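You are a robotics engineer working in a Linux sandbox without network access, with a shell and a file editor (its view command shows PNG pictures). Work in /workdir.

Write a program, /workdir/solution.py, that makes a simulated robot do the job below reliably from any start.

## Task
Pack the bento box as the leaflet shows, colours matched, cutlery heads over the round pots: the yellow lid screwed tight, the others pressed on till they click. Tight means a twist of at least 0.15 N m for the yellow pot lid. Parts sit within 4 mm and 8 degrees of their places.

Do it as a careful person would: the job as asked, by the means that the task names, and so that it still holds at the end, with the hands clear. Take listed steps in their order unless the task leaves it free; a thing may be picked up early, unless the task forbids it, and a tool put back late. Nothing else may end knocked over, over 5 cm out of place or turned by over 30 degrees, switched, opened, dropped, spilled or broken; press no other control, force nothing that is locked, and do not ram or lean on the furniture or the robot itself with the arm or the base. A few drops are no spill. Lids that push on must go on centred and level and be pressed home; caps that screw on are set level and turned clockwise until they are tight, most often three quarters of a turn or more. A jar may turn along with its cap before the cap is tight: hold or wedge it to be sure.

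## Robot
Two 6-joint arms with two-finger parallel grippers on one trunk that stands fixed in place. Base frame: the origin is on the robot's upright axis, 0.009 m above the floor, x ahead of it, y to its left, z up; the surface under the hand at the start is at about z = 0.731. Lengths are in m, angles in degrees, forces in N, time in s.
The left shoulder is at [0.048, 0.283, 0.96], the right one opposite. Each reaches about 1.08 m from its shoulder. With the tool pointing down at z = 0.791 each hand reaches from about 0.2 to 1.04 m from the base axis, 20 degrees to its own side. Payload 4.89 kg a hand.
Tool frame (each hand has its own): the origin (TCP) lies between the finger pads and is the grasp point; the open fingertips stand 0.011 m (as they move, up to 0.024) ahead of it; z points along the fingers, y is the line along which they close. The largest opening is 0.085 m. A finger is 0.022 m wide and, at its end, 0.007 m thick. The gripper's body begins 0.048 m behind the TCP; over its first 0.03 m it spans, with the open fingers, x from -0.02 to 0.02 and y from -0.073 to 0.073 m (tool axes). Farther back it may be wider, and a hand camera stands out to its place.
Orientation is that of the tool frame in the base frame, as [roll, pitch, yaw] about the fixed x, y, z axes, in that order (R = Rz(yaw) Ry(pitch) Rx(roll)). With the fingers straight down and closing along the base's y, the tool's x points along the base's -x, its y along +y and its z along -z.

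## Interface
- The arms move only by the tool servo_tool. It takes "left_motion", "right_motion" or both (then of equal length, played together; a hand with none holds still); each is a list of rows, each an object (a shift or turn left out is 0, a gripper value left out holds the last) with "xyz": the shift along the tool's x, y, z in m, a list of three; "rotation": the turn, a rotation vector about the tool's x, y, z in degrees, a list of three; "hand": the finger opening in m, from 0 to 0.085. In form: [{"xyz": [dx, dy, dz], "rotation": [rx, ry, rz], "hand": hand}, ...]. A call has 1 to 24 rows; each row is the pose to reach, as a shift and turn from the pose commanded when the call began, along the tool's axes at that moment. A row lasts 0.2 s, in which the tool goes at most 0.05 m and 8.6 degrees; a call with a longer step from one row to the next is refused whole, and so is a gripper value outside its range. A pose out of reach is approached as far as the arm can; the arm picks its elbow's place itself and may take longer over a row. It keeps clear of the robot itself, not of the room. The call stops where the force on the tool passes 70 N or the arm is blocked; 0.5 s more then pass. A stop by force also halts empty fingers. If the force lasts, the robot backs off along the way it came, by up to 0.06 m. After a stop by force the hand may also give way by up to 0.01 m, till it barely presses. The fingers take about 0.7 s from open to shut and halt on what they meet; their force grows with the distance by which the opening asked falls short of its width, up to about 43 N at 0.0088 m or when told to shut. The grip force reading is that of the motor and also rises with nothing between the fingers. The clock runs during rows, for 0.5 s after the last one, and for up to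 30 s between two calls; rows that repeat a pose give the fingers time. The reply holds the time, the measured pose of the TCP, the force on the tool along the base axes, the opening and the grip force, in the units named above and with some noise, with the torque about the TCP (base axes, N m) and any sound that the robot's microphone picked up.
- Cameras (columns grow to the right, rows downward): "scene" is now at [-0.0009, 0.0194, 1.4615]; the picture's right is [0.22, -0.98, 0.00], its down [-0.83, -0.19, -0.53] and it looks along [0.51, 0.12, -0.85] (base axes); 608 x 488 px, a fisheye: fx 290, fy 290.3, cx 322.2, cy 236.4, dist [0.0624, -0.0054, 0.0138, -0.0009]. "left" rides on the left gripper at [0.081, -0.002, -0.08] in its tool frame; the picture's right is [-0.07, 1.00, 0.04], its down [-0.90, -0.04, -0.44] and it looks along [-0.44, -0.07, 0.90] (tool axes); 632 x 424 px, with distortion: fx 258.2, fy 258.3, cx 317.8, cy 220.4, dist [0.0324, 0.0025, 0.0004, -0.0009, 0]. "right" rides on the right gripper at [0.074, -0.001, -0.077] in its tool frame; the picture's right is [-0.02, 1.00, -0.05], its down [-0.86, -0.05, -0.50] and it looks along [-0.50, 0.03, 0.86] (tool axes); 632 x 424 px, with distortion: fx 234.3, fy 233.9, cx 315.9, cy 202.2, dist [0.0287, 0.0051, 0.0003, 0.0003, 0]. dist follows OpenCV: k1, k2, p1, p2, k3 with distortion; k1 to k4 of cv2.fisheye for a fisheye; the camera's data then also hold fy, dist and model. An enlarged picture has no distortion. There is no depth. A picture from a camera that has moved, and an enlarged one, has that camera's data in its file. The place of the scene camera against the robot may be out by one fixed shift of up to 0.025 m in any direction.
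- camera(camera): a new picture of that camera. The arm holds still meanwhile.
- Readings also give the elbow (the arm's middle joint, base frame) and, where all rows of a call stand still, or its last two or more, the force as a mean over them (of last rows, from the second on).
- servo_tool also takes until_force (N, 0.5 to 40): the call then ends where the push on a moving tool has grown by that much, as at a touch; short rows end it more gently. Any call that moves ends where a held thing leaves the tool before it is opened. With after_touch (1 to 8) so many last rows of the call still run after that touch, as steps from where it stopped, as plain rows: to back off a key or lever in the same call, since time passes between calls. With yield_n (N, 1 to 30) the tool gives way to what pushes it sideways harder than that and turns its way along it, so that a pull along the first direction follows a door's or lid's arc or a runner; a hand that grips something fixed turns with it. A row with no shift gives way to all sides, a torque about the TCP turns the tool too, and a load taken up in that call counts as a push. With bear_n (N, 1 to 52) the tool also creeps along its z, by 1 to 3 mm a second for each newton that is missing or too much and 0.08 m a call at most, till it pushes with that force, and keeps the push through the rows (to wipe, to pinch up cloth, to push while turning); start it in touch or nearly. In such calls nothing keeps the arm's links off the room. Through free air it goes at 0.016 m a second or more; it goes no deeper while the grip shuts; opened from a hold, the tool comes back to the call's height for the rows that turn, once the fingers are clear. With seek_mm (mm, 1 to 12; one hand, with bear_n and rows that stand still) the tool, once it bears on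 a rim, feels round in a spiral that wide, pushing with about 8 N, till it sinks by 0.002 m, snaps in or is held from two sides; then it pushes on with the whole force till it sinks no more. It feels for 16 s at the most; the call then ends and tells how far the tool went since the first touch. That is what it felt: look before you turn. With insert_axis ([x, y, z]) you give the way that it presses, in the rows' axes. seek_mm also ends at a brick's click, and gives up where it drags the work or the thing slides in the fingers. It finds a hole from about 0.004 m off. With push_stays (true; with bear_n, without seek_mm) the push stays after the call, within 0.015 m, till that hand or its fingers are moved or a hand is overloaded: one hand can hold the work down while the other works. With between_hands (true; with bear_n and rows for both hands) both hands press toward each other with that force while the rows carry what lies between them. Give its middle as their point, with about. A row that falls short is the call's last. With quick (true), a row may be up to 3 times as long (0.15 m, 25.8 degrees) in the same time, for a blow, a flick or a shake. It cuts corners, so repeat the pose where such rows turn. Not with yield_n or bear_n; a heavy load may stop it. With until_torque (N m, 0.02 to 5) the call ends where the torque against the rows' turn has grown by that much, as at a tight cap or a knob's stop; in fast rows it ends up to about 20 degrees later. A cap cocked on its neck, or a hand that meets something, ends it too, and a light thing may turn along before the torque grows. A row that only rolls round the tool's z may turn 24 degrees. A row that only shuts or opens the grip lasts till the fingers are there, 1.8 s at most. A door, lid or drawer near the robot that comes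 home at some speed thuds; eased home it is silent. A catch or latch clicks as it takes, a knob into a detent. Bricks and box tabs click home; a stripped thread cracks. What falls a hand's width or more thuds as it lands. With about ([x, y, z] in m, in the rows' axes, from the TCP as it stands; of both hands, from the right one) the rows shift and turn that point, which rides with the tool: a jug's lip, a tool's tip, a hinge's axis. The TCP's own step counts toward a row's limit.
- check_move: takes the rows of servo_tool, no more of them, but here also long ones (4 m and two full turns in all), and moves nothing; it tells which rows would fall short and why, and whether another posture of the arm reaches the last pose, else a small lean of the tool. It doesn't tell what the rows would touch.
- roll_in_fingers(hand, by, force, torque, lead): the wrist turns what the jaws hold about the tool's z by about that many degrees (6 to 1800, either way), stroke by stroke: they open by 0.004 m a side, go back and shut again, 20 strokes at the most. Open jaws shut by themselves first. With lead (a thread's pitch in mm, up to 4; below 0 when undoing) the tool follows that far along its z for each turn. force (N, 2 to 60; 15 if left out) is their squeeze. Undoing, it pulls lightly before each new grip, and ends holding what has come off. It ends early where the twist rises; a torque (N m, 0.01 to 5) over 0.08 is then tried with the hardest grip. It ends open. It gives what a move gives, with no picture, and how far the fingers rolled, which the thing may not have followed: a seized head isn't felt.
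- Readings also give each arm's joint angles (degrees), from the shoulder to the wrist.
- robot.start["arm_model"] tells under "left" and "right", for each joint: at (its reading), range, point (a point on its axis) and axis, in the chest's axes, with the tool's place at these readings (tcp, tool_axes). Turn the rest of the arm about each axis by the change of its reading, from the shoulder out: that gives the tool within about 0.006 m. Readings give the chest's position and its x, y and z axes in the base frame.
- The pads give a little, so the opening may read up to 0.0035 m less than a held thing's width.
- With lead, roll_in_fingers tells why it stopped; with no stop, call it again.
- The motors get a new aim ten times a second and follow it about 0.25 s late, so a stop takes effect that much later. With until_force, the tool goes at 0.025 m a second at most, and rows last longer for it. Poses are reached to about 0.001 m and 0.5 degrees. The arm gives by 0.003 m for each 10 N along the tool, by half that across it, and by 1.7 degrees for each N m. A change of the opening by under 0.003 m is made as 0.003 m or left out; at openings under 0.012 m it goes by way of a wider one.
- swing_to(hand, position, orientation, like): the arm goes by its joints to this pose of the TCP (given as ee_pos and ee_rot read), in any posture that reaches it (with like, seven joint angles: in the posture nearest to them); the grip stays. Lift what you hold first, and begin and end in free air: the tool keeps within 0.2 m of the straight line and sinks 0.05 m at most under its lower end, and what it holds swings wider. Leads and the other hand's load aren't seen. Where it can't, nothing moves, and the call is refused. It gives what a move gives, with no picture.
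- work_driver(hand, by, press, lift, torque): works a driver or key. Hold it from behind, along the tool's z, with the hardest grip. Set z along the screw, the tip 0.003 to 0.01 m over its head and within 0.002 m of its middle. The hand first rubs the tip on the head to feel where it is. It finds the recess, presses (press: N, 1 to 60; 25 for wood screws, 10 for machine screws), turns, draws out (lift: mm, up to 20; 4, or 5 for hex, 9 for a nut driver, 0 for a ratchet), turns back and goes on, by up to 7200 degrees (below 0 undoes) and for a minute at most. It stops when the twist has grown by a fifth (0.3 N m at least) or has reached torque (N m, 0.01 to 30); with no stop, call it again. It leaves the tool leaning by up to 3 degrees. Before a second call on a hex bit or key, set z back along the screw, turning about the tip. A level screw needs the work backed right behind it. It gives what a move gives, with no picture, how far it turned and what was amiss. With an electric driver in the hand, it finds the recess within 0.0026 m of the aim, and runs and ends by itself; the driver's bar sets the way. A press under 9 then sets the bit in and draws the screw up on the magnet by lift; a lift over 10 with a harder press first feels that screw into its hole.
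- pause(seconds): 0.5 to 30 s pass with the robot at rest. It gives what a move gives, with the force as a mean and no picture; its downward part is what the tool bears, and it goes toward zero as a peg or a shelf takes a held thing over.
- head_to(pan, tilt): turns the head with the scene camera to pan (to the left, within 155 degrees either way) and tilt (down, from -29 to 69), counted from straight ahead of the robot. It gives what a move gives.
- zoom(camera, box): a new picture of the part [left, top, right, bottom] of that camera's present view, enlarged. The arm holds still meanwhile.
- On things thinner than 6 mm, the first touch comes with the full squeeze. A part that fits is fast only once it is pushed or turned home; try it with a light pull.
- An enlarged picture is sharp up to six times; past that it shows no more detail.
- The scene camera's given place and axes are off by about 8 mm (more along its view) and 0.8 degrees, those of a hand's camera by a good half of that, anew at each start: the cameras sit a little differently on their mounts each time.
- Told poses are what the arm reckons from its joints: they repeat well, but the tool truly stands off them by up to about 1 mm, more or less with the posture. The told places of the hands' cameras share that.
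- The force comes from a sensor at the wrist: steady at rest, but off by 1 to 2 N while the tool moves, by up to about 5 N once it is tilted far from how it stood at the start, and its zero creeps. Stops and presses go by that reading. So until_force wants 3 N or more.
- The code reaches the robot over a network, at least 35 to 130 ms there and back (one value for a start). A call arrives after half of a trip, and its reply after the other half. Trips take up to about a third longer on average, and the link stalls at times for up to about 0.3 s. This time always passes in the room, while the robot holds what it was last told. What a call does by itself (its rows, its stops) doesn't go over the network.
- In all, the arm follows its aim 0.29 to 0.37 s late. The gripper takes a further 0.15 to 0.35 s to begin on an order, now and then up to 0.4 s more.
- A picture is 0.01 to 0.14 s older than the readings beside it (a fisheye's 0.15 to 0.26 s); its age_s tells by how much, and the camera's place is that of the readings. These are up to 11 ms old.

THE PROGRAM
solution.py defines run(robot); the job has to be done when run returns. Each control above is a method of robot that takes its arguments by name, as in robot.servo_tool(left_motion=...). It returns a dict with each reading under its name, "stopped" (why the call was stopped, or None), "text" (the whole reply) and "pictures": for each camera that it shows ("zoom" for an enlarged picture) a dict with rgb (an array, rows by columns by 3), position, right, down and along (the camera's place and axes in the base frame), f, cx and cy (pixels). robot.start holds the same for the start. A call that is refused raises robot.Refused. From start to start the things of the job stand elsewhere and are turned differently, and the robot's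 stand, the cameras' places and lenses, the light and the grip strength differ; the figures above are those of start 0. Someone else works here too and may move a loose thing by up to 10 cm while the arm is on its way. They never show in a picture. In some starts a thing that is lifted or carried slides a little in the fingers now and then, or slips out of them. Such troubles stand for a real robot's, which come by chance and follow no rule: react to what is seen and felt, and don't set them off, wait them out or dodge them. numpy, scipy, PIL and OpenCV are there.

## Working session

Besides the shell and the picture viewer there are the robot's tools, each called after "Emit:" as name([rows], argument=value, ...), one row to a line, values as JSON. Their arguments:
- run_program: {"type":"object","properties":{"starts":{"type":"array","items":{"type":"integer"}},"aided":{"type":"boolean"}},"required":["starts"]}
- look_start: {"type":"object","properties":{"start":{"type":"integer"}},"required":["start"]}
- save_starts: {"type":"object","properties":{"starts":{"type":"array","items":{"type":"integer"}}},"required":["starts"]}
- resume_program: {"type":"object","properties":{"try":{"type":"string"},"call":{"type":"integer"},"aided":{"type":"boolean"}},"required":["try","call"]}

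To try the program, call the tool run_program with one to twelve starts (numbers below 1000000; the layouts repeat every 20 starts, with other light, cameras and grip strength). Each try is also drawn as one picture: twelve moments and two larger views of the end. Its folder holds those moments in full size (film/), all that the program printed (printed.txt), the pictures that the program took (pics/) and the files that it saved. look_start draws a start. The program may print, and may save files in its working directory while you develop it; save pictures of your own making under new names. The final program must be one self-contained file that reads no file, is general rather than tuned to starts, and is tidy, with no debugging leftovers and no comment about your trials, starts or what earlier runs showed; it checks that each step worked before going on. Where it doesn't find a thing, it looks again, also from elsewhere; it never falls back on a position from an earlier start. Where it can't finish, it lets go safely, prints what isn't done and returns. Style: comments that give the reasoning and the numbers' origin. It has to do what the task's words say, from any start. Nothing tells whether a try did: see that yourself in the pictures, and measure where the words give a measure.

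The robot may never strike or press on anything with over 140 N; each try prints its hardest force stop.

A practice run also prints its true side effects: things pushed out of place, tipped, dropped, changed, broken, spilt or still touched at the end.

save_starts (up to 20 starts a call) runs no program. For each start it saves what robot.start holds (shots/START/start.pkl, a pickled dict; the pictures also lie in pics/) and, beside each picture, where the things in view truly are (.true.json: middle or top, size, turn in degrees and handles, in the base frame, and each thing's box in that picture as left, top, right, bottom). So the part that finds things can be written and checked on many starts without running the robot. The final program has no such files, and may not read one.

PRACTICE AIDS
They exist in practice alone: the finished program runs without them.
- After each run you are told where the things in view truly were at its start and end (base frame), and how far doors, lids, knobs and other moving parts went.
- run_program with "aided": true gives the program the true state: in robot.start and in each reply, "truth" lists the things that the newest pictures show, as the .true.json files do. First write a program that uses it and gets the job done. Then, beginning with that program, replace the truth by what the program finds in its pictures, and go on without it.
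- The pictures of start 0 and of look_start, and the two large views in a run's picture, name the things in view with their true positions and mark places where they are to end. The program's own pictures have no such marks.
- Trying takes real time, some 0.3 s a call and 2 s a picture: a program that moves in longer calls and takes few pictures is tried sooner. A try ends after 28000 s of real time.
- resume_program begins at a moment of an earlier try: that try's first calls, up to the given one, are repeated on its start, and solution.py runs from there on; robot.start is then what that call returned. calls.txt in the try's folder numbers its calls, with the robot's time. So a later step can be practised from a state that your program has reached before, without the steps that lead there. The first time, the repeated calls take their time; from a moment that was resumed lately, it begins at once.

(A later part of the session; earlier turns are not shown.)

```bash
cd /workdir && cat src/d_scene.py
```

```text
# ------------------------------------------------------------------------------ the work place

NOMINAL_TABLE = 0.735       # about where the task puts the table; measured before any grasp
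WORK_AREA = ((0.23, 0.95), (-0.72, 0.66))       # x and y: the table within the hands' reach
FOUND = 0.5                 # a search's quality from which a part counts as found
LIKELY = 0.4                # ... from which it is worth a close look
SURE = 0.85                 # ... and which only the part itself reaches
LEAN = twist((0, 0, 0), (0, np.radians(30), 0))     # of the leaflet, about its foot line
DOTS = Shape(BOX_HALF, 14.5, BOX_HEIGHT, 360,
             [marking('dot', oval(11, 11, seat), FLOOR + 0.3) for seat in SEATS.values()],
             [patch('teal', (-78, -40, 40, 78), (-43, 0, 43), FLOOR)]
             + [patch(colour, *np.add.outer(SEATS[colour], (-3, 3)), FLOOR)
                for colour in ('green', 'red')])


def around(pose, distance):
    return [(middle - distance, middle + distance) for middle in pose[:2, 3]]


def across_leaflet(foot, picture, points):
    """How far aside of the leaflet's middle the lines of sight to these points cross its plane."""
    eye, points = (apply(inverse(foot @ LEAN), v).T for v in (picture.pose[:3, 3], points))
    return eye[1] + (points[1] - eye[1]) * eye[0] / (eye[0] - points[0])


class Workplace:
    """What is known of the table: its height, the scale, the box and the loose parts."""

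    def __init__(self, robot):
        self.robot = robot
        self.hands = [Hand(robot, 'left'), Hand(robot, 'right')]
        self.head = Camera(robot, 'scene')
        self.table, self.scale, self.box = NOMINAL_TABLE, 1.0, None
        self.loose = []         # (name, pose) of the parts that lie on the table
        self.disproved = []     # ... and of those that a close look did not bear out
        self.spread = None      # the hull of the parts as they first lay
        self.leaflet, self.leaflet_half = pose_of((2, 0, 0)), 0.0     # out of the way until seen

    @property
    def mm(self):
        """One nominal millimetre in metres."""
        return self.scale * MM

    @property
    def clear_height(self):
        """TCP height at which the shut fingertips pass 20 mm over the box, the tallest part."""
        return self.table + BOX_HEIGHT * self.mm + 0.045

    def hull(self, shape, pose, margin=0.0):
        """Points round a thing's foot and top, margin mm further out."""
        grown = shape.hull + margin * np.sign(shape.hull) * (1, 1, 0)
        return apply(sized(pose, self.scale), grown)

    def set_wrist(self, hand, flipped):
        if hand.flipped != flipped:
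            hand.flip(self.clear_height + 0.07)     # the swing may sink by 50 mm

    def park(self, hand):
        """Out of the other arm's way and of the head camera's view."""
        self.set_wrist(hand, False)
        if np.linalg.norm(hand.position - hand.parking[:3, 3]) > 0.02:
            hand.travel(hand.parking, self.clear_height + 0.03)

    def hand_for(self, pose):
        return max(self.hands, key=lambda hand: hand.sign * pose[1, 3])

    def other(self, hand):
        return self.hands[hand.side == 'left']

    def make_ready(self, hand, flipped=False):
        self.park(self.other(hand))
        self.set_wrist(hand, flipped)

    def head_picture(self, points):
        return self.head.enlarge(told_pose(self.head.lens), points)

    def head_pictures(self):
        """The work area in overlapping enlargements of about a pixel to the millimetre."""
        for hand in self.hands:
            self.park(hand)
        xs, (y_low, y_high) = WORK_AREA
        return [self.head_picture(list(product(xs, (middle - 0.3, middle + 0.3), [self.table])))
                for middle in np.linspace(y_low + 0.3, y_high - 0.3, 3)]

    def teal_spots(self, pictures):
        """Middles of the large teal areas (the box and its lid), those without a handle first."""
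        (x_low, x_high), (y_low, y_high) = WORK_AREA
        grid = np.mgrid[x_low:x_high:0.005, y_low:y_high:0.005]
        places = np.dstack([*grid, np.full(grid[0].shape, self.table + 0.035)])
        teal, white = (sum(p.coloured(p.project(places), colour) for p in pictures) > 0
                       for colour in ('teal', 'white'))
        share = cv2.GaussianBlur(teal - 3.0 * white, (0, 0), 8)
        spots = []
        while len(spots) < 3 and share.max() > 0.3:
            spots.append(places.reshape(-1, 3)[share.argmax()])
            share[np.linalg.norm(places - spots[-1], axis=2) < 0.16] = 0
        return spots

    def spot_dots(self, hand, middle, yaw, height, aside):
        """Look into the empty box from a given side.  Returns the picture and the box's pose and
        scale that explain its dots, or None."""
        over = pose_of((*middle[:2], self.table + height), yaw)
        hand.travel(over @ pose_of((0.01, aside, 0)) @ DOWNWARD, self.clear_height, opening=0.085)
        corners = [(x, y, 0.06 - height) for x in (-0.12, 0.13) for y in (-0.13, 0.13)]
        picture = hand.look(apply(over, corners), margin=7 * MM)
        found = [(quality, pose, scale) for scale in (0.94, 1.0, 1.06)
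                 for quality, pose in search(DOTS, scale, picture, around(over, 0.12), self.table,
                                             step=6.0, rise=15.0, count=1)]
        quality, pose, scale = max(found, key=lambda entry: entry[0], default=(0, None, None))
        return (picture, pose, scale) if quality > FOUND else None

    def calibrate(self, hand, middle):
        """Find how the hand's camera really sits, with the box's pose and the scale.

        Turning the wrist shows the camera's offset from the tool's axis, shifting it gives the
        scale, and a touch on the box's floor gives the offset along the axis.
        """
        self.make_ready(hand)
        views = []
        for yaw, height, aside in ((0, 0.24, 0), (0, 0.2, 0.08), (0, 0.2, -0.08),
                                   (-100, 0.19, 0), (0, 0.14, 0), (100, 0.19, 0)):
            if yaw > 0:     # the last view then shows that the box has stood still meanwhile
                floor = self.touch_floor(hand, views[-1][1])
            view = self.spot_dots(hand, middle, yaw, height, aside)
            if view is None and not views:
                raise Setback('the box is not where it seemed to be')
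            if view:
                views.append(view)
                middle = view[1][:3, 3]
        pictures = [view[0] for view in views]
        guess = pose_of((*middle[:2], self.table), yaw_of(views[-1][1]))
        dots = np.array([(*seat, FLOOR) for seat in SEATS.values()])
        seen = np.array([p.project(apply(sized(pose, scale), dots)) for p, pose, scale in views])
        # The camera's error (5 mm and half a degree), the box's pose, the scale.
        spread = np.array([0.005] * 3 + [0.01] * 3 + [0.03, 0.03, 0.02, 0.1, 0.1])

        def to_camera(x, picture):
            return (inverse(picture.told @ twist(x[:3], x[3:6]))
                    @ sized(guess @ twist(x[6:9], (0, 0, x[9])), 1 + x[10]))

        def misses(x):
            pixels = [p.pixels(apply(to_camera(x, p), dots)) for p in pictures]
            return np.r_[(pixels - seen).ravel(), x / spread]

        rough = least_squares(misses, np.zeros(11), x_scale=spread)
        fine, support = fit_edges(EMPTY_BOX, pictures, lambda x, p: to_camera(rough.x + x, p),
                                  spread, 3.0)
        if len(views) < 5 or abs(rough.fun).max() > 5 or support < 0.6:
            raise Setback('the views of the box do not agree')
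        x = rough.x + fine
        box, scale = guess @ twist(x[6:9], (0, 0, x[9])), 1 + x[10]
        rise = floor - FLOOR * scale * MM - box[2, 3]
        along_tool = inverse(hand.mount) @ pose_of((0, 0, -rise)) @ hand.mount
        hand.camera.error = along_tool @ twist(x[:3], x[3:6])
        self.box, self.scale = raised(box, rise), scale
        self.table = self.box[2, 3]
        return scale

    def touch_floor(self, hand, box):
        """The height of the box's floor, felt where the seats leave the most of it free.  Of two
        touches the lower counts, in case one should meet a seat's ring."""
        heights = []
        for aside in (0.008, 0.02):
            above = tool_pose((*apply(box, (aside, 0, 0))[:2], self.clear_height + 0.02),
                              wrap(yaw_of(box) + 90, 180))
            hand.move(above, opening=0.02)
            met = hand.feel(raised(above, -0.08), step=5 * MM)
            if met or hand.feel(raised(above, -0.14), 3.0, 1.5 * MM):
                heights.append(hand.position[2] - tip_reach(0.02))
            hand.move(above)
        if not heights or abs(min(heights) - box[2, 3]) > 0.035:
            raise Setback("the box's floor was not felt")
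        return min(heights)

    def box_guesses(self):
        """Where the box may be: where it was, where the head sees teal, or anywhere ahead."""
        if self.box is not None:
            yield self.box[:3, 3]
        for count in (1, 2, 3):
            yield from self.teal_spots(self.head_pictures())[:count]
        yield from (np.array((x, y, 0)) for x in (0.5, 0.66) for y in (0, 0.2, -0.2))

    def set_up(self):
        """Calibrate the cameras, and see where everything lies."""
        scales = []
        for hand in self.hands:
            for middle in self.box_guesses():
                try:
                    scales.append(self.calibrate(hand, middle))
                    break
                except Setback as setback:
                    print(f'{setback}; looking again')
            else:
                raise Setback('the empty box was not found')
        self.scale = np.mean(scales)
        pictures = self.head_pictures()
        self.calibrate_head()
        self.spot_leaflet()
        self.survey(pictures, sum(STEPS, []))
        # Dividers do not count here, as the table's own edge may pass for one.
        things = [(SHAPES[name], pose) for name, pose in self.loose if name != 'divider']
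        self.spread = ConvexHull(np.vstack([self.hull(*thing)[:, :2]
                                            for thing in (*things, (BOX, self.box))]))

    def calibrate_head(self):
        """The head camera's shift follows from where it sees the box."""
        told = told_pose(self.head.lens)
        picture = self.head_picture(self.hull(BOX, self.box, 60))
        for quality, seen in search(BOX, self.scale, picture, around(self.box, 0.07), self.table,
                                    step=8.0, rise=15.0)[:1]:
            if quality > FOUND:
                self.head.error = inverse(told) @ pose_of(self.box[:3, 3] - seen[:3, 3]) @ told

    def spot_leaflet(self):
        """The hands have to keep off the leaflet, the largest white area behind the box.
        Notes the middle of its foot line and its half width."""
        picture = self.head_picture(list(product((0.6, 1.15), (-0.55, 0.55), [self.table])))
        grid = np.mgrid[0.6:1.15:0.003, -0.55:0.55:0.003]
        places = np.dstack([*grid, np.full(grid[0].shape, self.table)])
        paleness = sample(picture.smooth, picture.project(places)).min(2)
        white = paleness > 0.7 * np.percentile(paleness, 92)
        areas = label(uniform_filter(1.0 * white, 5) > 0.5)[0]      # across its ruled lines
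        white = areas == 1 + np.bincount(areas.ravel(), minlength=2)[1:].argmax()
        front = places[white & (white.cumsum(0) == 1)]
        if not 0.35 < 0.003 * len(front) < 0.8:
            return      # unseen, it is still felt: the hands go down on guard
        # Parts may hide stretches of the foot: the line with the most points on it is taken.
        foot = max((pose_of(point, yaw) for point in front[::5] for yaw in range(-25, 26)),
                   key=lambda line: (abs(apply(inverse(line), front)[:, 0]) < 0.003).sum())
        low, high = np.percentile(across_leaflet(foot, picture, places[white]), (10, 90))
        self.leaflet = foot @ pose_of((0, (low + high) / 2, 0))
        self.leaflet_half = (high - low) / 2 / 0.8

    def leaflet_gap(self, points):
        """How far the points keep off the leaflet's stand, less what the head may be out by."""
        x, y, _ = apply(inverse(self.leaflet @ LEAN), points).T
        return np.maximum(-x, abs(y) - self.leaflet_half).min() - 0.005

    def edge_gap(self, points):
        """How far the points keep off the table's edge, which the parts at first do by 25 mm."""
        sides = self.spread.equations
        return 0.025 - (points[:, :2] @ sides[:, :2].T + sides[:, 2]).max()

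    def spot_box(self, pictures):
        """Find the box anew after it has been moved.  Where only a corner of it shows, a box
        across it would fit as well, so a turn counts against a match."""
        found = [(quality - abs(wrap(yaw_of(pose) - yaw_of(self.box), 180)) / 200, pose)
                 for picture in pictures for quality, pose in search(
                     BOX, self.scale, picture, around(self.box, 0.15), self.table, step=6.0)
                 if quality > FOUND]
        if found:
            self.note_box(max(found, key=lambda entry: entry[0])[1])

    def note_box(self, pose):
        """Its outline is the same both ways round; the way that the dots showed is kept."""
        self.box = pose_of((*pose[:2, 3], self.table),
                           yaw_of(self.box) + wrap(yaw_of(pose) - yaw_of(self.box), 180))

    def stand_height(self, name):
        """The dividers stand 5.5 mm up, in the slots of their rack."""
        return self.table + (5.5 * self.mm if name == 'divider' else 0)

    def find(self, name, picture, region, z, **options):
        """Where a part is seen within a hand's reach, as (quality, pose)."""
        def on_leaflet(pose):       # whose edge may pass for a divider
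            aside = across_leaflet(self.leaflet, picture, pose[:3, 3] + 0.044 * UP)
            behind = (inverse(self.leaflet) @ pose)[0, 3] > 0
            return behind and abs(aside) < self.leaflet_half + 0.015

        return [(quality, at_height(pose, z))
                for quality, pose in search(SHAPES[name], self.scale, picture, region, z, **options)
                if pose[0, 3] > WORK_AREA[0][0] and self.hand_for(pose).distance(pose) < REACH
                and not (upright(name) == 'divider' and on_leaflet(pose))]

    def on_other_part(self, name, pose):
        """Whether a third of the part's outline would lie on a part that has been noted."""
        hull = self.hull(SHAPES[name], pose)
        return any((abs(apply(inverse(sized(place, self.scale)), hull)[:, :2])
                    < SHAPES[other].half + 4).all(1).mean() > 1 / 3 or apart(pose, place) < 0.022
                   for other, place in self.loose)

    def distrust(self, name, pose):
        """Each sighting that was not borne out weakens the later ones, most at the same place.
        A toppled part is a plain patch, which floor tiles and the like may resemble."""
        return 0.2 * name.startswith(('fallen', 'flat', 'upended')) + sum(
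            0.3 if apart(pose, place) < 0.022 else 0.07
            for other, place in self.disproved if other == upright(name))

    def survey(self, pictures, names):
        """Note where the named parts are seen.  Each place goes to the shape that fits it best,
        to a divider last, as the white edges of other parts may pass for one."""
        for picture in pictures:        # so that a part counts even if the box hides half of it
            picture.hide(self.hull(BOX, self.box, 2)[len(BOX.footprint):])
        found = [(quality - self.distrust(name, pose), name, pose)
                 for name, picture in product(set(names), pictures)
                 for quality, pose in self.find(name, picture, WORK_AREA, self.stand_height(name),
                                                rise=8.0, count=6)]
        self.loose = []
        for quality, name, pose in sorted(found, key=lambda e: (e[1] == 'divider') / 5 - e[0]):
            noted = [upright(other) for other, _ in self.loose]
            missing = noted.count(upright(name)) < names.count(upright(name))
            if missing and quality > LIKELY and not self.on_other_part(name, pose):
                self.loose.append((name, pose))
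```

```bash
cd /workdir && sed -n 1,400p src/e_job.py
```

```text
# ----------------------------------------------------------------------------------- the job

# What stays standing of the dividers' rack, round the place of each divider that has been taken.
RACK = Shape((38, 11), 2, 22, 180, [rim('tint', rounded(38, 11, 2), 22)], [])
# Where a part that caught on its guides is tried next (tool axes): steps of about its play.
NUDGES = [pose_of((x * MM, y * MM, 0)) for x, y in (
    (0, 0.9), (0, -0.9), (1.4, 0), (-1.4, 0), (1.4, 0.9), (-1.4, -0.9), (1.4, -0.9), (-1.4, 0.9),
    (2.8, 0), (-2.8, 0))]
PATIENCE = 12       # setbacks in a row after which the job is given up
KNUCKLE = 0.036     # the knuckles, 38 mm above the fingertips, have to stay over the box's rim


@dataclass
class Part:
    """How a part is taken and where it goes, in nominal millimetres.  The places are those of the
    box's dots and slots and of the print on the rest; the levels add up from the parts' heights.

    width, tips, top: its width between the pads, the fingertips' lowest and highest level on it,
        and its height there.
    along: the places along it where it may be taken, the best first.
    on, places: what it goes on, and its places (x, y, z, yaw) in that thing's frame.
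    entry, proud: the heights over its place at which it meets its guides, and up to which it may
        stand when it has been set between them.
    aside: how far the tool stands off (m, its x and y) so that the part does not hide its place.
    offset: how far toward the camera the grasp is shifted, to leave room for the other hand.
    """

    width: float
    tips: tuple
    top: float
    along: tuple
    on: str = 'table'
    places: list = ()
    entry: float = 8
    proud: float = 8
    aside: tuple = (0, 0)
    offset: float = 0


PARTS = {
    'ice pack': Part(24, (24, 36), 44, (0,), 'box', [(0, 0, FLOOR, 90)], 68, 14),
    'fallen ice pack': Part(11.2, (19.7, 19.7), 24, (0,)),       # taken by its upper ribs
    'divider': Part(4, (26, 38), 44, (0, -12, 12), 'box',
                    [(x, 0, FLOOR, 0) for x in (-58.7, 58.7)], 68, 10, (0, 0.03)),
    'flat divider': Part(44, (1, 1), 4, (0,), offset=23),
    'cutlery rest': Part(54, (2, 2), 14, (0, -15, 15, -30, 30), 'box', [(0, 0, 48, 0)], 24, 3.5),
    'box lid': Part(16, (19, 27), 34.5, (0,), 'box', [(0, 0, 64.4, 0)], 8, 3.5, (0, 0.045)),
}
for piece, lane in LANES.items():       # taken between the rest's posts
    PARTS[piece] = Part(12, (2.5, 4), 9, (-22, -10, -38), 'cutlery rest',
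                        [(-0.3, lane, REST_TOP, 0)], 8, 1.3, (0.035, 0))
    PARTS[f'overturned {piece}'] = replace(PARTS[piece], along=(-15,), offset=14)
for container, hue in COLOUR_OF.items():
    # Round things go in with the fingers along the box, where there is the most room.
    oblong = SHAPES[container].symmetry > 0
    grips = (0, -8, 8) if oblong else (0,)
    PARTS[container] = Part(2 * SHAPES[container].half[1], (26, 33), 38, grips, 'box',
                            [(*SEATS[hue], FLOOR, 0 if oblong else 90)], 6, 2)
    length, width = 2 * SHAPES[container].half
    PARTS[f'fallen {container}'] = Part(length, (width - 34, width - 30), width, (0,))
    PARTS[f'upended {container}'] = Part(width - 2, (26, 26), 38, (0,))
    PARTS[f'{hue} lid'] = Part(2 * SHAPES[f'{hue} lid'].half[1], (5 if oblong else 3.5, 6), 11,
                               grips, container, [(0, 0, 30, 0)], 9,
                               6.8 if hue == 'yellow' else 4, (-0.045, 0))
    PARTS[f'overturned {hue} lid'] = replace(PARTS[f'{hue} lid'], along=(0,), offset=13 * oblong)


class Packer(Workplace):
    def __init__(self, robot):
        super().__init__(robot)
        self.to_do = [list(step) for step in STEPS]
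        self.packed = {}        # name: pose in the box's frame
        self.racks = []
        self.failed_grasps = []

    def in_frame(self, x, y, z, yaw=0.0):
        return pose_of(np.multiply((x, y, z), self.mm), yaw)

    def stance(self, shape):
        size = sized(np.eye(4), self.scale)
        return size @ shape.stance @ inverse(size)

    def place_of(self, name):
        """Where the next part of this name belongs, in the box's frame."""
        part = PARTS[name]
        place = self.in_frame(*part.places[self.to_do[0].count(name) - 1])
        if name == 'divider':       # its inner slot is in the ice pack, which has 1.5 mm of play
            inner, reach = self.packed['ice pack'][:2, 3], 100 * self.mm * np.sign(place[0, 3])
            return place @ pose_of((*inner / 2, 0), -np.degrees(inner[1] / reach))
        return place if part.on == 'box' else self.packed[part.on] @ place

    # ------------------------------------------------------------------------------- taking

    def obstacles(self, pose):
        """Points on all that stands round the part at pose."""
        things = [(SHAPES[name], place) for name, place in self.loose if apart(place, pose) > 0.015]
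        things += [(SHAPES[name], self.box @ place) for name, place in self.packed.items()]
        things += [(BOX, self.box)] + [(RACK, place) for place in self.racks]
        return np.vstack([self.hull(*thing) for thing in things])

    def room(self, tool, opening, pose):
        """The gap between the gripper and all that stands round the part at pose."""
        x, y, z = apply(inverse(tool), self.obstacles(pose)).T
        gaps = []
        for xs, ys, zs in gripper_blocks(opening):
            # Heights are known better than places, so a gap overhead counts threefold.
            gaps += [np.max([xs[0] - x, x - xs[1], ys[0] - y, y - ys[1], 3 * (z - zs[1])], 0).min(),
                     self.leaflet_gap(apply(tool, list(product(xs, ys, zs))))]
        return min(gaps)

    def gap(self, name, pose, place):
        """The level gap to all other things if the part at pose lay at place instead."""
        middles = [other[:3, 3] for _, other in self.loose] + [self.box[:3, 3]]
        points = apply(inverse(place), np.vstack([self.obstacles(pose), middles]))
        return (abs(points[:, :2]) - SHAPES[name].half * self.mm).max(1).min()

    def best_grasp(self, name, pose):
        """(merit, hand, tool pose, opening) of the grasp with the most room."""
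        part, shape = PARTS[name], SHAPES[name]
        width = part.width * self.mm
        over_rim = self.table + BOX_HEIGHT * self.mm - KNUCKLE - pose[2, 3]
        low, high = np.multiply(part.tips, self.mm)
        if name in COLOUR_OF:
            low = max(low, over_rim - FLOOR * self.mm)
        tips = [low, np.clip(over_rim, low, high)]
        hand = self.hand_for(pose)
        grasps = []
        # The camera allows the hand a lean of 30 degrees toward it and 60 away from it, which
        # makes the quarter turn that sets a fallen part upright.
        fallen = 'fallen' in name
        lean = pivoted((0.011, 0, tip_reach(width)), (0, -30 * fallen, 0))
        turns = range(-180, 180, shape.symmetry if fallen else 180 if shape.symmetry else 15)
        for along, tip, turn in product(part.along, tips, turns):
            grip = tool_pose((along * self.mm, 0, tip + tip_reach(width)), turn) @ lean
            tools = [pose @ grip @ self.in_frame(part.offset, 0, 0)]
            if shape.symmetry == 360 and name == upright(name):
                tools.append(self.box @ self.place_of(name) @ grip)
            # Costs are in metres of room.  Slight ones: a second-best spot, a camera toward the
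            # leaflet, a flipped wrist, a grasp that has failed.  What a joint forbids costs 1.
            cost = (MM * (part.along.index(along) + tips.index(tip))
                    + 2 * MM * (yaw_of(tools[0]) / 180) ** 2
                    + 3 * MM * hand.is_near(tools[0]) + (hand.distance(tools[0]) > REACH)
                    + sum(abs(wrap(hand.wrist(tool) + 180 * (hand.is_near(tool) != hand.flipped)))
                          > WRIST_RANGE for tool in tools)
                    + 10 * MM * sum(apart(tool, tools[0]) < 4 * MM
                                    and abs(turn_between(tool, tools[0])[2]) < 20
                                    for tool in self.failed_grasps))
            # The jaws open 6 mm a side wider than the part, or 3.5 mm where it is cramped, but
            # never to under 12 mm, where they would first open wider.  5 mm of room are plenty.
            for play in (0.012, 0.007) if width > 0.01 else (0.012,):
                merit = min(self.room(tools[0], width + play, pose), 0.005) + 0.3 * play - cost
                grasps.append((merit, hand, tools[0], width + play))
        return max(grasps, key=lambda grasp: grasp[0])

    def hide_packed(self, pictures):
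        """Mask those of this step's parts that are in place, as they look like the next one."""
        for picture, name in product(pictures, self.packed.keys() & STEPS[-len(self.to_do)]):
            picture.hide(self.hull(SHAPES[name], self.box @ self.packed[name], 1.5))

    def ways(self):
        """The names of this step's parts, for each way that they may lie."""
        return [name for name in SHAPES if upright(name) in self.to_do[0]]

    def recognise(self, picture, pose, distance, heights):
        """The best match near a pose among this step's parts, as (quality, name, pose), or None.
        A tilted outline fits more easily than a level one, so more is asked of it."""
        def rated(name, quality, place):
            return quality - self.distrust(name, place) / 4 - tilt_of(place) / 300, name, place

        self.hide_packed([picture])
        found = [rated(name, *match) for name, z in product(self.ways(), heights)
                 for match in self.find(name, picture, around(pose, distance), z)]
        if all(quality <= FOUND for quality, _, _ in found):
            fits = [(name, *fit_askew(SHAPES[name], self.scale, picture, place))
                    for quality, name, place in found if quality > 0.15]
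            found = [rated(name, quality - 0.15, place) for name, quality, place in fits
                     if self.hull(SHAPES[name], place)[:, 2].min() > self.table - 8 * MM
                     and tilt_of(place) < 40]
        found = sorted((entry for entry in found if entry[0] > FOUND), key=lambda entry: entry[0])
        if not found:
            return None
        return found[-1][0], *self.way_up(picture, [entry[1:] for entry in found])

    def way_up(self, picture, matches):
        """The last and best of the matches (name, pose), unless a tell-tale edge says otherwise."""
        name, pose = matches[-1]
        for way in TELLTALES.keys() & {upright(name), f'overturned {upright(name)}'}:
            place = dict(matches).get(way, pose)
            if fit_pose(TELLTALES[way], self.scale, [picture], place, (0.3, 0.3, 0), (0, 0, 0),
                        1.0)[1] > 1 / 3:
                return way, place
        return upright(name) if name in TELLTALES else name, pose

    def forget(self, pose):
        self.loose = [entry for entry in self.loose if apart(entry[1], pose) > 0.015]

    def note(self, name, pose):
        self.forget(pose)
        self.loose.append((name, pose))

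    def doubt(self, name, pose, reason):
        """A close look has not borne out a part's place."""
        self.disproved.append((upright(name), pose))
        raise Setback(f'the {name} {reason}')

    def wanted(self):
        """This step's parts whose places are known."""
        return [entry for entry in self.loose if upright(entry[0]) in self.to_do[0]]

    def sweep(self):
        """Matches of this step's parts that the hands see: in the box, then all over the table.
        It ends early at a match that is beyond doubt."""
        levels = np.array((FLOOR, 34, 42, 48, 56))      # the box's floor and what may stand on it
        spots = [(self.box, 0.1, self.table + levels * self.mm)]
        spots += [(pose_of((x, y, 0)), 0.18, [self.stand_height(self.to_do[0][0])])
                  for y, x in product((-0.02, -0.26, -0.5, 0.22, 0.46), (0.42, 0.62, 0.78))]
        for spot, distance, heights in spots:
            hand = self.hand_for(spot)
            self.make_ready(hand)
            tool = tool_pose((*spot[:2, 3], self.clear_height + 0.07), 0)
            hand.travel(self.before_leaflet(tool), self.clear_height, opening=0.085)
            seen = self.recognise(hand.look(), spot, distance, heights)
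            if seen:
                yield seen
                if seen[0] > SURE:
                    return

    def look_about(self):
        """Look for this step's parts with the head and, failing that, with the hands."""
        pictures = self.head_pictures()
        self.spot_box(pictures)
        lying = [name for name in self.ways() if name != upright(name)]
        self.survey(pictures, sum(self.to_do, lying))
        if not self.wanted():
            seen = max(self.sweep(), key=lambda entry: entry[0], default=None)
            if seen is None:
                raise Setback(f'no {self.to_do[0][0]} is to be seen')
            self.note(*seen[1:])

    def approach(self):
        """Bring a hand over one of this step's parts, and follow the part until it has been seen
        twice in the same place.  Returns its name, its pose and the grasp."""
        if not self.wanted():
            self.look_about()
        name, pose = noted = max(self.wanted(), key=lambda entry: (     # each part taken makes room
            entry[0] in self.to_do[0], self.best_grasp(*entry)[0]))
        grasp, sightings = self.best_grasp(name, pose), []
        while len(sightings) < 4:
            _, hand, tool, opening = grasp
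            if hand.distance(tool) > REACH:
                break
            self.make_ready(hand, hand.is_near(tool))
            height = self.clear_height + (0 if sightings else 0.04)
            try:
                hand.travel(tool_pose((*tool[:2, 3], height), yaw_of(tool)), height, opening=0.085)
            except Setback:
                self.failed_grasps.append(tool)
                break
            close_up = hand.look(self.hull(SHAPES[name], pose, 25))
            seen = (self.recognise(close_up, pose, 0.016, [pose[2, 3]])
                    or self.recognise(hand.look(), pose, 0.13, [pose[2, 3]]))
            if seen is None:
                break
            self.forget(pose)
            _, name, pose = seen
            self.note(name, pose)
            grasp = self.best_grasp(name, pose)
            if grasp[1] is hand and any(apart(pose, earlier) < 3 * MM for earlier in sightings):
                return name, pose, grasp
            sightings.append(pose)
        self.forget(pose)
        self.doubt(*noted, 'is not where it was seen')

    def grips(self, hand, name):
        """Close the fingers, gently on the thin cups.  Returns whether the part is between them."""
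        width = PARTS[name].width * self.mm
        squeeze = 0.004 if name in COLOUR_OF else 0.012
        hand.holding = None
        hand.fingers(width - squeeze)
        if -0.75 * min(squeeze, width, 0.006) < hand.opening - width < 2 * MM:
            hand.holding = name
        return hand.holding == name

    def drag_clear(self, hand, name, pose):
        """Slide a flat part to where there is room to grip it, under the shut fingertips."""
        def merit(shift):
            place = shift @ pose
            gap = min(self.gap(name, pose, place), 3 * MM)
            return self.best_grasp(name, place)[0] + 3 * gap - 0.01 * apart(place, pose)

        self.forget(pose)
        steps = np.linspace(-0.03, 0.03, 7)
        shift = max((pose_of((x, y, 0)) for x, y in product(steps, steps)), key=merit)
        middle = pose[:3, 3] + tip_reach(0) * UP
        tools = [tool_pose(middle, hand.heading(middle) + turn) for turn in range(-150, 151, 15)]
        tool = max(tools, key=lambda tool: self.room(raised(tool, 7 * self.mm), 0, pose))
        self.withdraw(hand)
        hand.move(at_height(tool, self.clear_height), opening=0)
        hand.feel(tool, step=3 * MM)
        if hand.position[2] < middle[2] + (PARTS[name].top + 3) * self.mm:
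            hand.follow(hand.line(hand.aim, shift @ hand.aim, 4 * MM), bear_n=6)
        hand.lift_off()
        self.loose.append((name, shift @ pose))

    def take(self, name, pose, grasp):
        """Grip the part that the hand has come over.  Returns its exact pose."""
        _, hand, tool, opening = grasp
        shape, top = SHAPES[name], pose[2, 3] + PARTS[name].top * self.mm
        hand.move(hand.aim @ pose_of(yaw=np.copysign(60, hand.wrist(hand.aim))))
        side_view = hand.look(self.hull(shape, pose, 12))
        # The last look is with the fingertips 4 mm over the part, as it may still be moved.
        hover = backed(tool, (top - tool[2, 3]) / -tool[2, 2] + tip_reach(opening) + 4 * MM)
        hand.move(at_height(hover, self.clear_height), opening=opening)
        met = hand.feel(hover, step=5 * MM)
        low_view = hand.look(self.hull(shape, pose, 12))
        seen, support = fit_standing(shape, self.scale, [low_view], pose, rise=0)
        if support < LIKELY or apart(seen, pose) > 4 * MM:
            self.doubt(name, pose, 'is no longer where it was seen')
        # A part may stand higher or lower than was thought, and so elsewhere on the line of sight.
        # The view from the side tells its level to within 2 mm.
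        sight = unit(seen[:3, 3] - low_view.pose[:3, 3])
        fits = [fit_standing(shape, self.scale, [side_view, low_view],
                             pose_of(depth * MM * sight) @ seen, rise=5) for depth in (0, -9, 9)]
        level = max(fits, key=lambda entry: entry[1])[0]
        if abs(level - seen)[2, 3] > 3 * MM:
            seen = level
        tool = pose_of((seen - pose)[:3, 3]) @ tool
        if met or hand.feel(tool, step=3 * MM) or not self.grips(hand, name):
            self.failed_grasps.append(tool)
            hand.fingers(opening)
            if top < self.table + 15 * self.mm and self.room(tool, opening, pose) < 2 * MM:
                self.drag_clear(hand, name, pose)
            raise Setback(f'the fingers did not get round the {name}')
        self.forget(pose)
        if name == 'divider':
            self.racks.append(at_height(seen, self.table))
        if not shape.symmetry:
            seen[:3, :3] = (tool @ DOWNWARD)[:3, :3]
        if 'fallen' in name:        # its top is the side toward the camera
            seen = seen @ pose_of(yaw=180 * (seen[:3, 0] @ tool[:3, 0] < 0)) @ self.stance(shape)
        return seen

    def lift(self, hand, name, pose):
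        underside = self.hull(SHAPES[name], pose)[:, 2].min()
        above = raised(hand.aim, self.carry_height(name) - underside)
        hand.rise(0.02, step=0.006)
        hand.move(above, self.before_leaflet(above, SHAPES[name].half), step=0.015)

    def before_leaflet(self, tool, half=0):
        """The nearest pose from which the hand, with a part of this half size, can be turned and
        moved aside freely."""
        radius = max(np.linalg.norm(half) * self.mm, 0.07)
        overlap = (inverse(self.leaflet) @ tool)[0, 3] + radius - 0.03   # it leans away that far
        return pose_of(-max(overlap, 0) * self.leaflet[:3, 0]) @ tool

    def second_grasp(self, name, pose, offer):
        """Where the other hand takes a part that is held out at pose, by the tool at offer: from
        the part's top, beside the first hand's pads or across them, with its camera on the
        robot's side.  Returns the tool's pose and that of the part's upright frame."""
        part, shape, proper = PARTS[name], SHAPES[name], PARTS[upright(name)]
        top = max((pose @ pose_of(yaw=turn) @ self.stance(shape) for turn in (0, shape.symmetry)),
                  key=lambda frame: frame[2, 2])
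        level = proper.tips[1] * self.mm + tip_reach(proper.width * self.mm)
        beside = pose_of(-part.offset * self.mm * offer[:3, 0])
        tools = [beside @ top @ tool_pose((part.along[0] * self.mm, 0, level), turn)
                 for turn in ((0, 180) if shape.symmetry else (-90, 90))]
        return min(tools, key=lambda tool: tool[0, 0]), top

    def hand_over(self, giver, name, held):
        """Set a part upright by passing it to the other hand.  Returns that hand and the part's
        pose in it.  Straight across, both wrists would be in their singular posture, so the first
        hand points a little up and to the rear."""
        taker, sign = self.other(giver), giver.sign
        offer = (pose_of((0.48, 0, self.table + 0.28), -25 * sign)
                 @ pivoted((0, 0, 0), (-110 * sign, 0, 0)) @ tool_pose((0, 0, 0), 20 * sign))
        tool, pose = self.second_grasp(name, offer @ held, offer)
        self.park(giver)
        try:
            giver.move(backed(offer, 0.08), offer)
            taker.move(backed(tool, 0.08), backed(tool, 0.03),
                       opening=PARTS[upright(name)].width * self.mm + 0.02)
            if taker.feel(tool) or not self.grips(taker, upright(name)):
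                raise Setback(f'the {taker.side} hand did not get hold of the {name}')
        finally:
            empty = giver if taker.holding else taker
            empty.holding = None
            empty.fingers(empty.opening + 0.015)
            empty.move(backed(empty.aim, 0.08), step=0.015)
            self.park(empty)
        return taker, inverse(tool) @ pose

    # ------------------------------------------------------------------------------ placing

    def carry_height(self, name):
        """Height of a carried part's underside: low, in case it should fall, but clear of the
        box's rim however far it may slide down between the pads."""
        slide = (PARTS[name].top - PARTS[name].tips[0]) * self.mm
        return self.table + BOX_HEIGHT * self.mm + slide + 0.006
```

```bash
cd /workdir && sed -n 400,750p src/e_job.py; cat src/f_run.py
```

```text
        return self.table + BOX_HEIGHT * self.mm + slide + 0.006

    def over(self, goal, name, held):
        return raised(goal, self.carry_height(name) - (goal @ held)[2, 3])

    def goal_for(self, hand, name, held, like=None):
        """The tool pose that puts the held part in its place; of equal ones, the nearest to the
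        yaw 'like', else the one with the camera on the robot's side."""
        turns = (0,) if SHAPES[name].symmetry == 360 else (0, 180)
        place = self.box @ self.place_of(name)
        goals = [place @ pose_of(yaw=turn) @ inverse(held) for turn in turns]
        return min(goals, key=lambda goal: (abs(hand.wrist(goal)) > WRIST_RANGE,
                                            abs(wrap(yaw_of(goal) - (like or 0)))))

    def find_box(self, hand, tool, aside=0.0, cover=None):
        """Measure the box with the tool at this height and turn.  The camera sees little behind
        itself, so it goes over the near wall.  cover: what the hand holds, in the tool's frame.
        Before the leaflet's teal drawings a rim does not show, so both sides are tried."""
        for enough, side in ((0.7, aside), (0.45, -aside), (0.45, aside)):
            back = abs((inverse(self.box) @ tool)[:2, 0]) @ BOX_HALF * self.mm - hand.mount[0, 3]
            station = pose_of((*(self.box - tool)[:2, 3], 0)) @ tool
            hand.travel(station @ pose_of((back - 0.005, side, 0)), station[2, 3])
            picture = hand.look(self.hull(BOX, self.box, 15), cover=cover)
            pose, support = fit_pose(BOX, self.scale, [picture], self.box, (2, 2, 0.3), (0, 0, 2))
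            if support > enough:
                self.note_box(pose)
                return picture
            self.spot_box([hand.look(cover=cover),
                           self.head_picture(self.hull(BOX, self.box, 120))])
        raise Setback('the box is not where it was')

    def sight_held(self, hand, name, held):
        """The part's pose in the hand.  It may have slid down between the pads, less likely in
        any other way, so a move is believed only where it fits the picture that much better."""
        shape = SHAPES[name]
        picture = hand.look(self.hull(shape, hand.pose @ held, 14))

        def fit(along, drop, free_along, free_drop):
            guess = hand.pose @ pose_of((along * MM, 0, drop * MM)) @ held
            return fit_pose(shape, self.scale, [picture], guess, (free_along, 0.4, free_drop),
                            (0.1, free_along / 8, 0.2 if shape.symmetry else 0), pivot=hand.pose)

        def merit(entry):
            move = inverse(hand.pose) @ entry[0] @ inverse(held)
            along, _, drop = move[:3, 3] / MM
            return entry[1] - 0.03 * (2 * abs(along) + tilt_of(move) + max(-drop, 0.2 * drop))

        fits = [fit(0, 0, 0.5, 0.2)] + [fit(0, drop, 0.2, 5) for drop in (0, 5, 10, 15)]
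        fits += [fit(along, 4, 5, 5) for along in (0, -6, 6)]
        pose, support = max(fits, key=merit)
        if support < FOUND:
            raise Setback(f'the {name} is not seen in the fingers')
        return inverse(hand.pose) @ pose

    def remeasure(self, name, pictures, shift):
        """Update the pose of a packed part that may have shifted (mm, along and across it)."""
        shape = RIBS if name == 'ice pack' else SHAPES[name].without_foot()
        self.hide_packed(pictures)
        pose, support = fit_pose(shape, self.scale, pictures, self.box @ self.packed[name],
                                 (*shift, 0), (0, 0, 1 if shape.symmetry else 0), 3.0)
        if support > LIKELY:
            self.packed[name] = inverse(self.box) @ pose

    def sight(self, hand, name, held):
        """From over the rim, measure the box, what the part goes on, and the held part."""
        part, cover = PARTS[name], self.hull(SHAPES[name], held, 4)
        pictures = [self.find_box(hand, self.over(self.goal_for(hand, name, held), name, held),
                                  part.aside[1], cover)]
        if name == 'divider':
            self.remeasure('ice pack', pictures, (1.5, 0))
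        elif part.on != 'box':
            hover = self.over(self.goal_for(hand, name, held, yaw_of(hand.pose)), name, held)
            hand.move(hover @ pose_of((*part.aside, 0)))
            base = self.hull(SHAPES[part.on], self.box @ self.packed[part.on], 12)
            pictures.append(hand.look(base, cover=cover))
            # The hand hides all that would tell where the rest lies lengthwise.
            self.remeasure(part.on, pictures, (0 if name in LANES else 1, 1))
        return self.sight_held(hand, name, held)

    def lower(self, hand, goal, part, nudges, seek=False, slid=0.0):
        """Lower the held part until it stands.  If it catches on its guides, it is lifted and
        tried a little aside, or with seek slid about on them.  Returns whether it stands at the
        right depth.  slid: how far it seems to have slid down in the fingers, which is unsure."""
        def height():       # the pads give by 0.1 mm a newton
            return hand.position[2] - goal[2, 3] + 0.1 * MM * hand.force[2]

        def set_down(tool):
            hand.feel(raised(tool, beyond - 1.5 * MM), step=1.5 * MM)
            if proud < height() < proud + 2.5 * MM:     # it may just hang askew in the fingers
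                hand.bear(8)

        proud, beyond = part.proud * self.mm + slid / 5, -3.5 * MM - slid
        # A finger's sloping back may brush the box's rim on the way, which stops the first call.
        hand.feel(raised(goal, part.entry * self.mm + 3 * MM), step=4 * MM)
        set_down(goal)
        if seek and height() > proud:
            hand.bear(8, seek_mm=4)
        for nudge in nudges:
            if height() > proud:
                hand.relax()
                hand.move(raised(hand.aim, 3 * MM), raised(goal @ nudge, height() + 4 * MM))
                set_down(goal @ nudge)
        return beyond < height() <= proud and np.linalg.norm(turn_between(goal, hand.pose)) < 4

    def box_is_there(self, hand, name, held):
        """Whether the box has stood still while the hand went down into it."""
        picture = hand.look(cover=self.hull(SHAPES[name], held))
        self.hide_packed([picture])
        return any(fit_pose(shape, self.scale, [picture], self.box, (2, 2, 0.3), (0, 0, 2))[1]
                   > LIKELY for shape in (BOX, DOTS))

    def off_the_wall(self, name, goal, held):
        """A finger is 13 mm thick, and a tub's lid leaves a nominal 12.4 mm to the box's wall.  So
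        the hand leans inward, about the lid's inner edge; once let go, the lid drops level."""
        inward = np.sign((self.box - goal)[:3, 3] @ goal[:3, 1])
        lean = 2.3 * max(0, 13.3 - 12.4 * self.scale)
        edge = (0, inward * SHAPES[name].half[1] * self.mm, held[2, 3])
        return goal @ pivoted(edge, (inward * lean, 0, 0))

    def nudges(self, name, goal):
        """A divider's outer end enters its slot first, so it is first swung about that end."""
        if name != 'divider':
            return NUDGES
        place = self.place_of(name)
        end = (np.sign(place[0, 3]) * SHAPES[name].half[0] * self.mm, 0, 0)
        end = apply(inverse(goal) @ self.box @ place, end)
        return [pivoted(end, (0, 0, turn)) for turn in (-0.5, 0.5)] + NUDGES

    def set_in(self, hand, name, held):
        """Bring the held part into its place; the fingers stay shut."""
        part = PARTS[name]
        cramped, depth = part.on.endswith('tub'), held[2, 3]
        for attempt in range(3):
            held = self.sight(hand, name, held)
            if held[2, 3] < depth + 2 * MM:     # the picture tells depth only to within 2 mm
                held[2, 3] = depth
            goal = self.goal_for(hand, name, held, yaw_of(hand.pose))
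            if cramped:
                goal = self.off_the_wall(name, goal, held)
            hover = self.over(goal, name, held)
            hand.move(hover, step=0.02)
            # A part that has slid in the fingers also stops high, so it is soon looked at again.
            # Seeking can swivel a long part in the fingers, so there it comes last.
            if self.lower(hand, goal, part, self.nudges(name, goal)[:None if attempt else 4],
                          seek=attempt >= (0 if cramped else 1 if 'lid' in name else 2),
                          slid=held[2, 3] - depth):
                if apart(hand.pose, goal) > 3 * MM:     # seeking drags the light box along
                    self.box[:2, 3] += (hand.pose - goal)[:2, 3]
                on_floor = part.places[0][2] == FLOOR   # where the depth is right anywhere
                if attempt or not on_floor or self.box_is_there(hand, name, held):
                    return
            hand.move(raised(hand.aim, 0.01), hover, step=0.008)
        raise Setback(f'the {name} does not go in')

    def put_down(self, hand, name, tool):
        """Set the held part down with the tool at this pose or, failing that, where it is."""
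        above = raised(tool, self.carry_height(name) - self.table)
        try:
            hand.travel(self.before_leaflet(above, SHAPES[name].half), above[2, 3] + 0.02)
            hand.move(above)
            self.lower(hand, tool, PARTS[name], NUDGES)
        except Setback:
            if self.grips(hand, name):
                hand.holding = None
                hand.feel(at_height(hand.aim, tool[2, 3]))

    def set_aside(self, hand, name, held, place):
        """Part with what the hand holds, if it still does; at that place if it can."""
        if self.grips(hand, name):
            self.put_down(hand, name, place @ inverse(held))
        below = hand.pose @ held
        self.let_go(hand, name)
        self.loose.append((upright(name), pose_of((*below[:2, 3], place[2, 3]), yaw_of(below))))

    def free_place(self, hand, name, pose, held):
        """Where a part that was taken at pose can stand upright, with room for it and the hand."""
        def standing(x, y):
            # Where the hand will lean far, it leans outward, so that the wrist's links stay high.
            sideways = hand.heading(np.array((x, y + 0.22 * hand.sign))) + 90 - 90 * hand.sign
            return pose_of((x, y, self.table), sideways if tilt_of(pose) > 45 else yaw_of(pose))

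        def merit(place):
            tool, hull = place @ inverse(held), self.hull(SHAPES[name], place)
            gap = min(self.gap(name, pose, place), self.room(tool, 0.085, pose),
                      self.leaflet_gap(hull), self.edge_gap(hull), 0.025)
            return (gap - 0.02 * apart(place, pose) - (abs(hand.wrist(tool)) > WRIST_RANGE)
                    - (not 0.32 < hand.distance(tool) < (FLIPPED_REACH if hand.flipped else REACH)))

        return max((standing(x, hand.sign * y) for x in np.arange(0.32, 0.72, 0.02)
                    for y in np.arange(0, 0.43, 0.02)), key=merit)

    def let_go(self, hand, name):
        """Open by the gripper's least step, as there is little room in the box."""
        hand.holding = None
        hand.relax()
        width = PARTS[name].width * self.mm
        for play in (3, 5.5, 8):        # a finger may halt on the box's wall
            hand.fingers(max(width + play * MM, 0.014))
            if hand.opening > width + 1.2 * MM:
                break
        self.withdraw(hand)

    def withdraw(self, hand):
        if hand.position[2] < self.clear_height + 0.02:
            hand.move(backed(hand.aim, 0.015), step=0.004)
            hand.rise(max(0.01, self.clear_height - hand.position[2]))

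    def lean_on(self, hand, name, yaw):
        """Set the shut fingertips on a part's middle.  Returns how high it stands.  A lid that
        hangs on the rim, or cutlery that rides on its lane's stop, is slid about until it drops."""
        part, pose = PARTS[name], self.box @ self.place_of(name)
        goal = tool_pose(pose[:3, 3] + (part.top * self.mm + tip_reach(0)) * UP, yaw)
        hand.move(at_height(goal, hand.position[2]))
        if hand.opening > 2 * MM:
            hand.fingers(0)
        for spiral in (3, 5, None):
            if not hand.feel(raised(goal, 0.008), step=5 * MM):
                hand.feel(raised(goal, -0.004), step=1.5 * MM)
            height = hand.position[2] - goal[2, 3]
            if -2.5 * MM < height < (part.proud + 0.5) * self.mm:
                return height
            if not (spiral and 0 < height < (part.entry + 3) * self.mm):
                self.note(name, pose)
                raise Setback(f'the {name} does not lie true')
            hand.bear(8, seek_mm=spiral)
            hand.lift_off()

    def press_home(self, hand, name, clicks):
        """Press until the lid has clicked, or at least has sunk as it does then.  Push fits take
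        up to 45 N."""
        height = self.lean_on(hand, name, yaw_of(hand.pose))
        for force in (15, 30, 52):
            hand.bear(force)
            if hand.clicks > clicks:
                break
        hand.lift_off()
        if hand.clicks == clicks:
            sunk = height - self.lean_on(hand, name, yaw_of(hand.pose))
            hand.lift_off()
            if sunk < 0.9 * MM:
                raise Setback(f'the {name} does not click')

    def screw_tight(self, hand):
        """There is no room to hold the pot, so it is wedged by pressing it on the box's floor.
        A grip slides at 25 N, too little for that, so the fingertips turn the lid from on top.
        Each newton holds the pot with about 0.006 N m."""
        def stroke(force, torque):
            heights.append(self.lean_on(hand, 'yellow lid', 72))
            stopped = hand.screw(144, force, torque)
            hand.lift_off()
            return stopped

        heights = []
        if not (any(stroke(30, 0.12) and heights[-1] < 2.5 * MM for _ in range(8))
                and any(stroke(52, torque) for torque in (0.24, 0.24, 0.21, 0.18, 0.16))):
            raise Setback('the yellow lid does not get tight')

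    def inspect(self, hand, name):
        """Check in a picture that the part is in its place, and note its exact pose."""
        shape, place = SHAPES[name].without_foot(), self.place_of(name)
        enough = 0.45 if name in ('ice pack', 'divider', *LANES) else 0.65     # guides shade these
        for side, turn in enumerate((0, 90)):
            above = tool_pose((*hand.position[:2], self.clear_height + 0.03),
                              yaw_of(self.box @ place) + turn)
            # Cutlery is looked at from its handle's end, all else from the robot's side.
            if abs(hand.wrist(above)) > WRIST_RANGE if name in LANES else abs(yaw_of(above)) > 90:
                above = above @ pose_of(yaw=180)
            hand.travel(above, above[2, 3], opening=0.085)
            pictures = [] if name == 'box lid' else [self.find_box(hand, above)]
            above[:2, 3] = (self.box @ place)[:2, 3]
            back = shape.half[side] * self.mm - hand.mount[0, 3] - 0.012    # camera over its end
            hand.move(above @ pose_of((back, 0, 0)))
            pictures.append(hand.look(self.hull(shape, self.box @ place, 12)))
            pose, support = fit_pose(shape, self.scale, pictures[-1:], self.box @ place, (2, 2, 0),
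                                     (0, 0, 2 if shape.symmetry else 0), 3.0)
            if support < enough or colour_match(shape, self.scale, pictures[-1], pose) < FOUND:
                continue
            if name in LANES:       # the rest may have slid along with it
                for picture in pictures:
                    picture.hide(self.hull(shape, pose, 1.5))
                self.remeasure('cutlery rest', pictures, (2, 2))
            if apart(pose, self.box @ self.place_of(name)) < 3.5 * MM:
                self.packed[name] = inverse(self.box) @ pose
                return
        self.loose.append((name, self.box @ place))
        raise Setback(f'the {name} is not seen in its place')

    def bring_in(self, hand, name, pose):
        """Carry the part, which is gripped at pose, to its place and let go of it."""
        held = inverse(hand.pose) @ pose
        squared = inverse(tool_pose(hand.position, yaw_of(hand.pose))) @ pose
        squared[1, 3], squared[:3, :3] = 0, squared[:3, :3].round()     # as the pads leave it
        fallback = pose
        try:
            self.lift(hand, upright(name), pose)
            if name.startswith(('flat', 'overturned', 'upended')):
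                hand, held = self.hand_over(hand, name, held)
                name, pose = upright(name), hand.parking @ held
                fallback = self.free_place(hand, name, pose, held)
                self.park(hand)
            elif hand.flipped or tilt_of(pose) > 3:
                fallback = self.free_place(hand, upright(name), pose, held)
            if fallback is not pose:    # such grasps are of no use at the box
                raise Setback(f'the {name} has to be set down for another grasp')
            self.set_in(hand, name, squared)
            if name == 'yellow lid':    # the fingers keep it level until its thread has caught
                hand.screw(48, 8, 0.15)
        except Setback:
            self.set_aside(hand, name, held, fallback)
            raise
        self.let_go(hand, name)

    def pack_one(self):
        """Pack one part of the present step."""
        name, pose, grasp = self.approach()
        hand, clicks = grasp[1], grasp[1].clicks
        # A lid that already lies on its tub leaves no room for a grip, and needs none.
        if not (name in self.to_do[0] and PARTS[name].on.endswith('tub')
                and apart(pose, self.box @ self.place_of(name)) < 10 * MM):
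            self.bring_in(hand, name, self.take(name, pose, grasp))
        if name == 'yellow lid':
            self.screw_tight(hand)
        elif name.endswith('lid'):
            self.press_home(hand, name, clicks)
        elif name in LANES:
            self.lean_on(hand, name, yaw_of(hand.pose))
            hand.lift_off()
        if name.endswith('lid') and hand.clicks > clicks:       # it can be nowhere but home
            self.packed[name] = self.place_of(name)
        else:
            self.inspect(hand, name)
        self.to_do[0].remove(name)
        self.to_do = [step for step in self.to_do if step]

    def pack(self):
        setbacks = 0
        while self.to_do:
            try:
                self.pack_one()
                setbacks = 0
            except Setback as setback:
                setbacks += 1
                if setbacks == PATIENCE:
                    raise
                print(f'{setback}; trying again')
                for hand in self.hands:
                    self.withdraw(hand)
                if setbacks % 3 == 0:       # so that everything is looked for afresh
                    self.loose = []


def run(robot):
    packer = Packer(robot)
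    try:
        packer.set_up()
        packer.pack()
        print('The bento box is packed and shut.')
    except (Setback, robot.Refused) as reason:
        print(f"Giving up: {reason}.  Not done: {', '.join(sum(packer.to_do, []))}.")
    for hand in packer.hands:
        try:
            packer.park(hand)
        except (Setback, robot.Refused) as reason:
            print(f'The {hand.side} hand is not parked: {reason}.')
```

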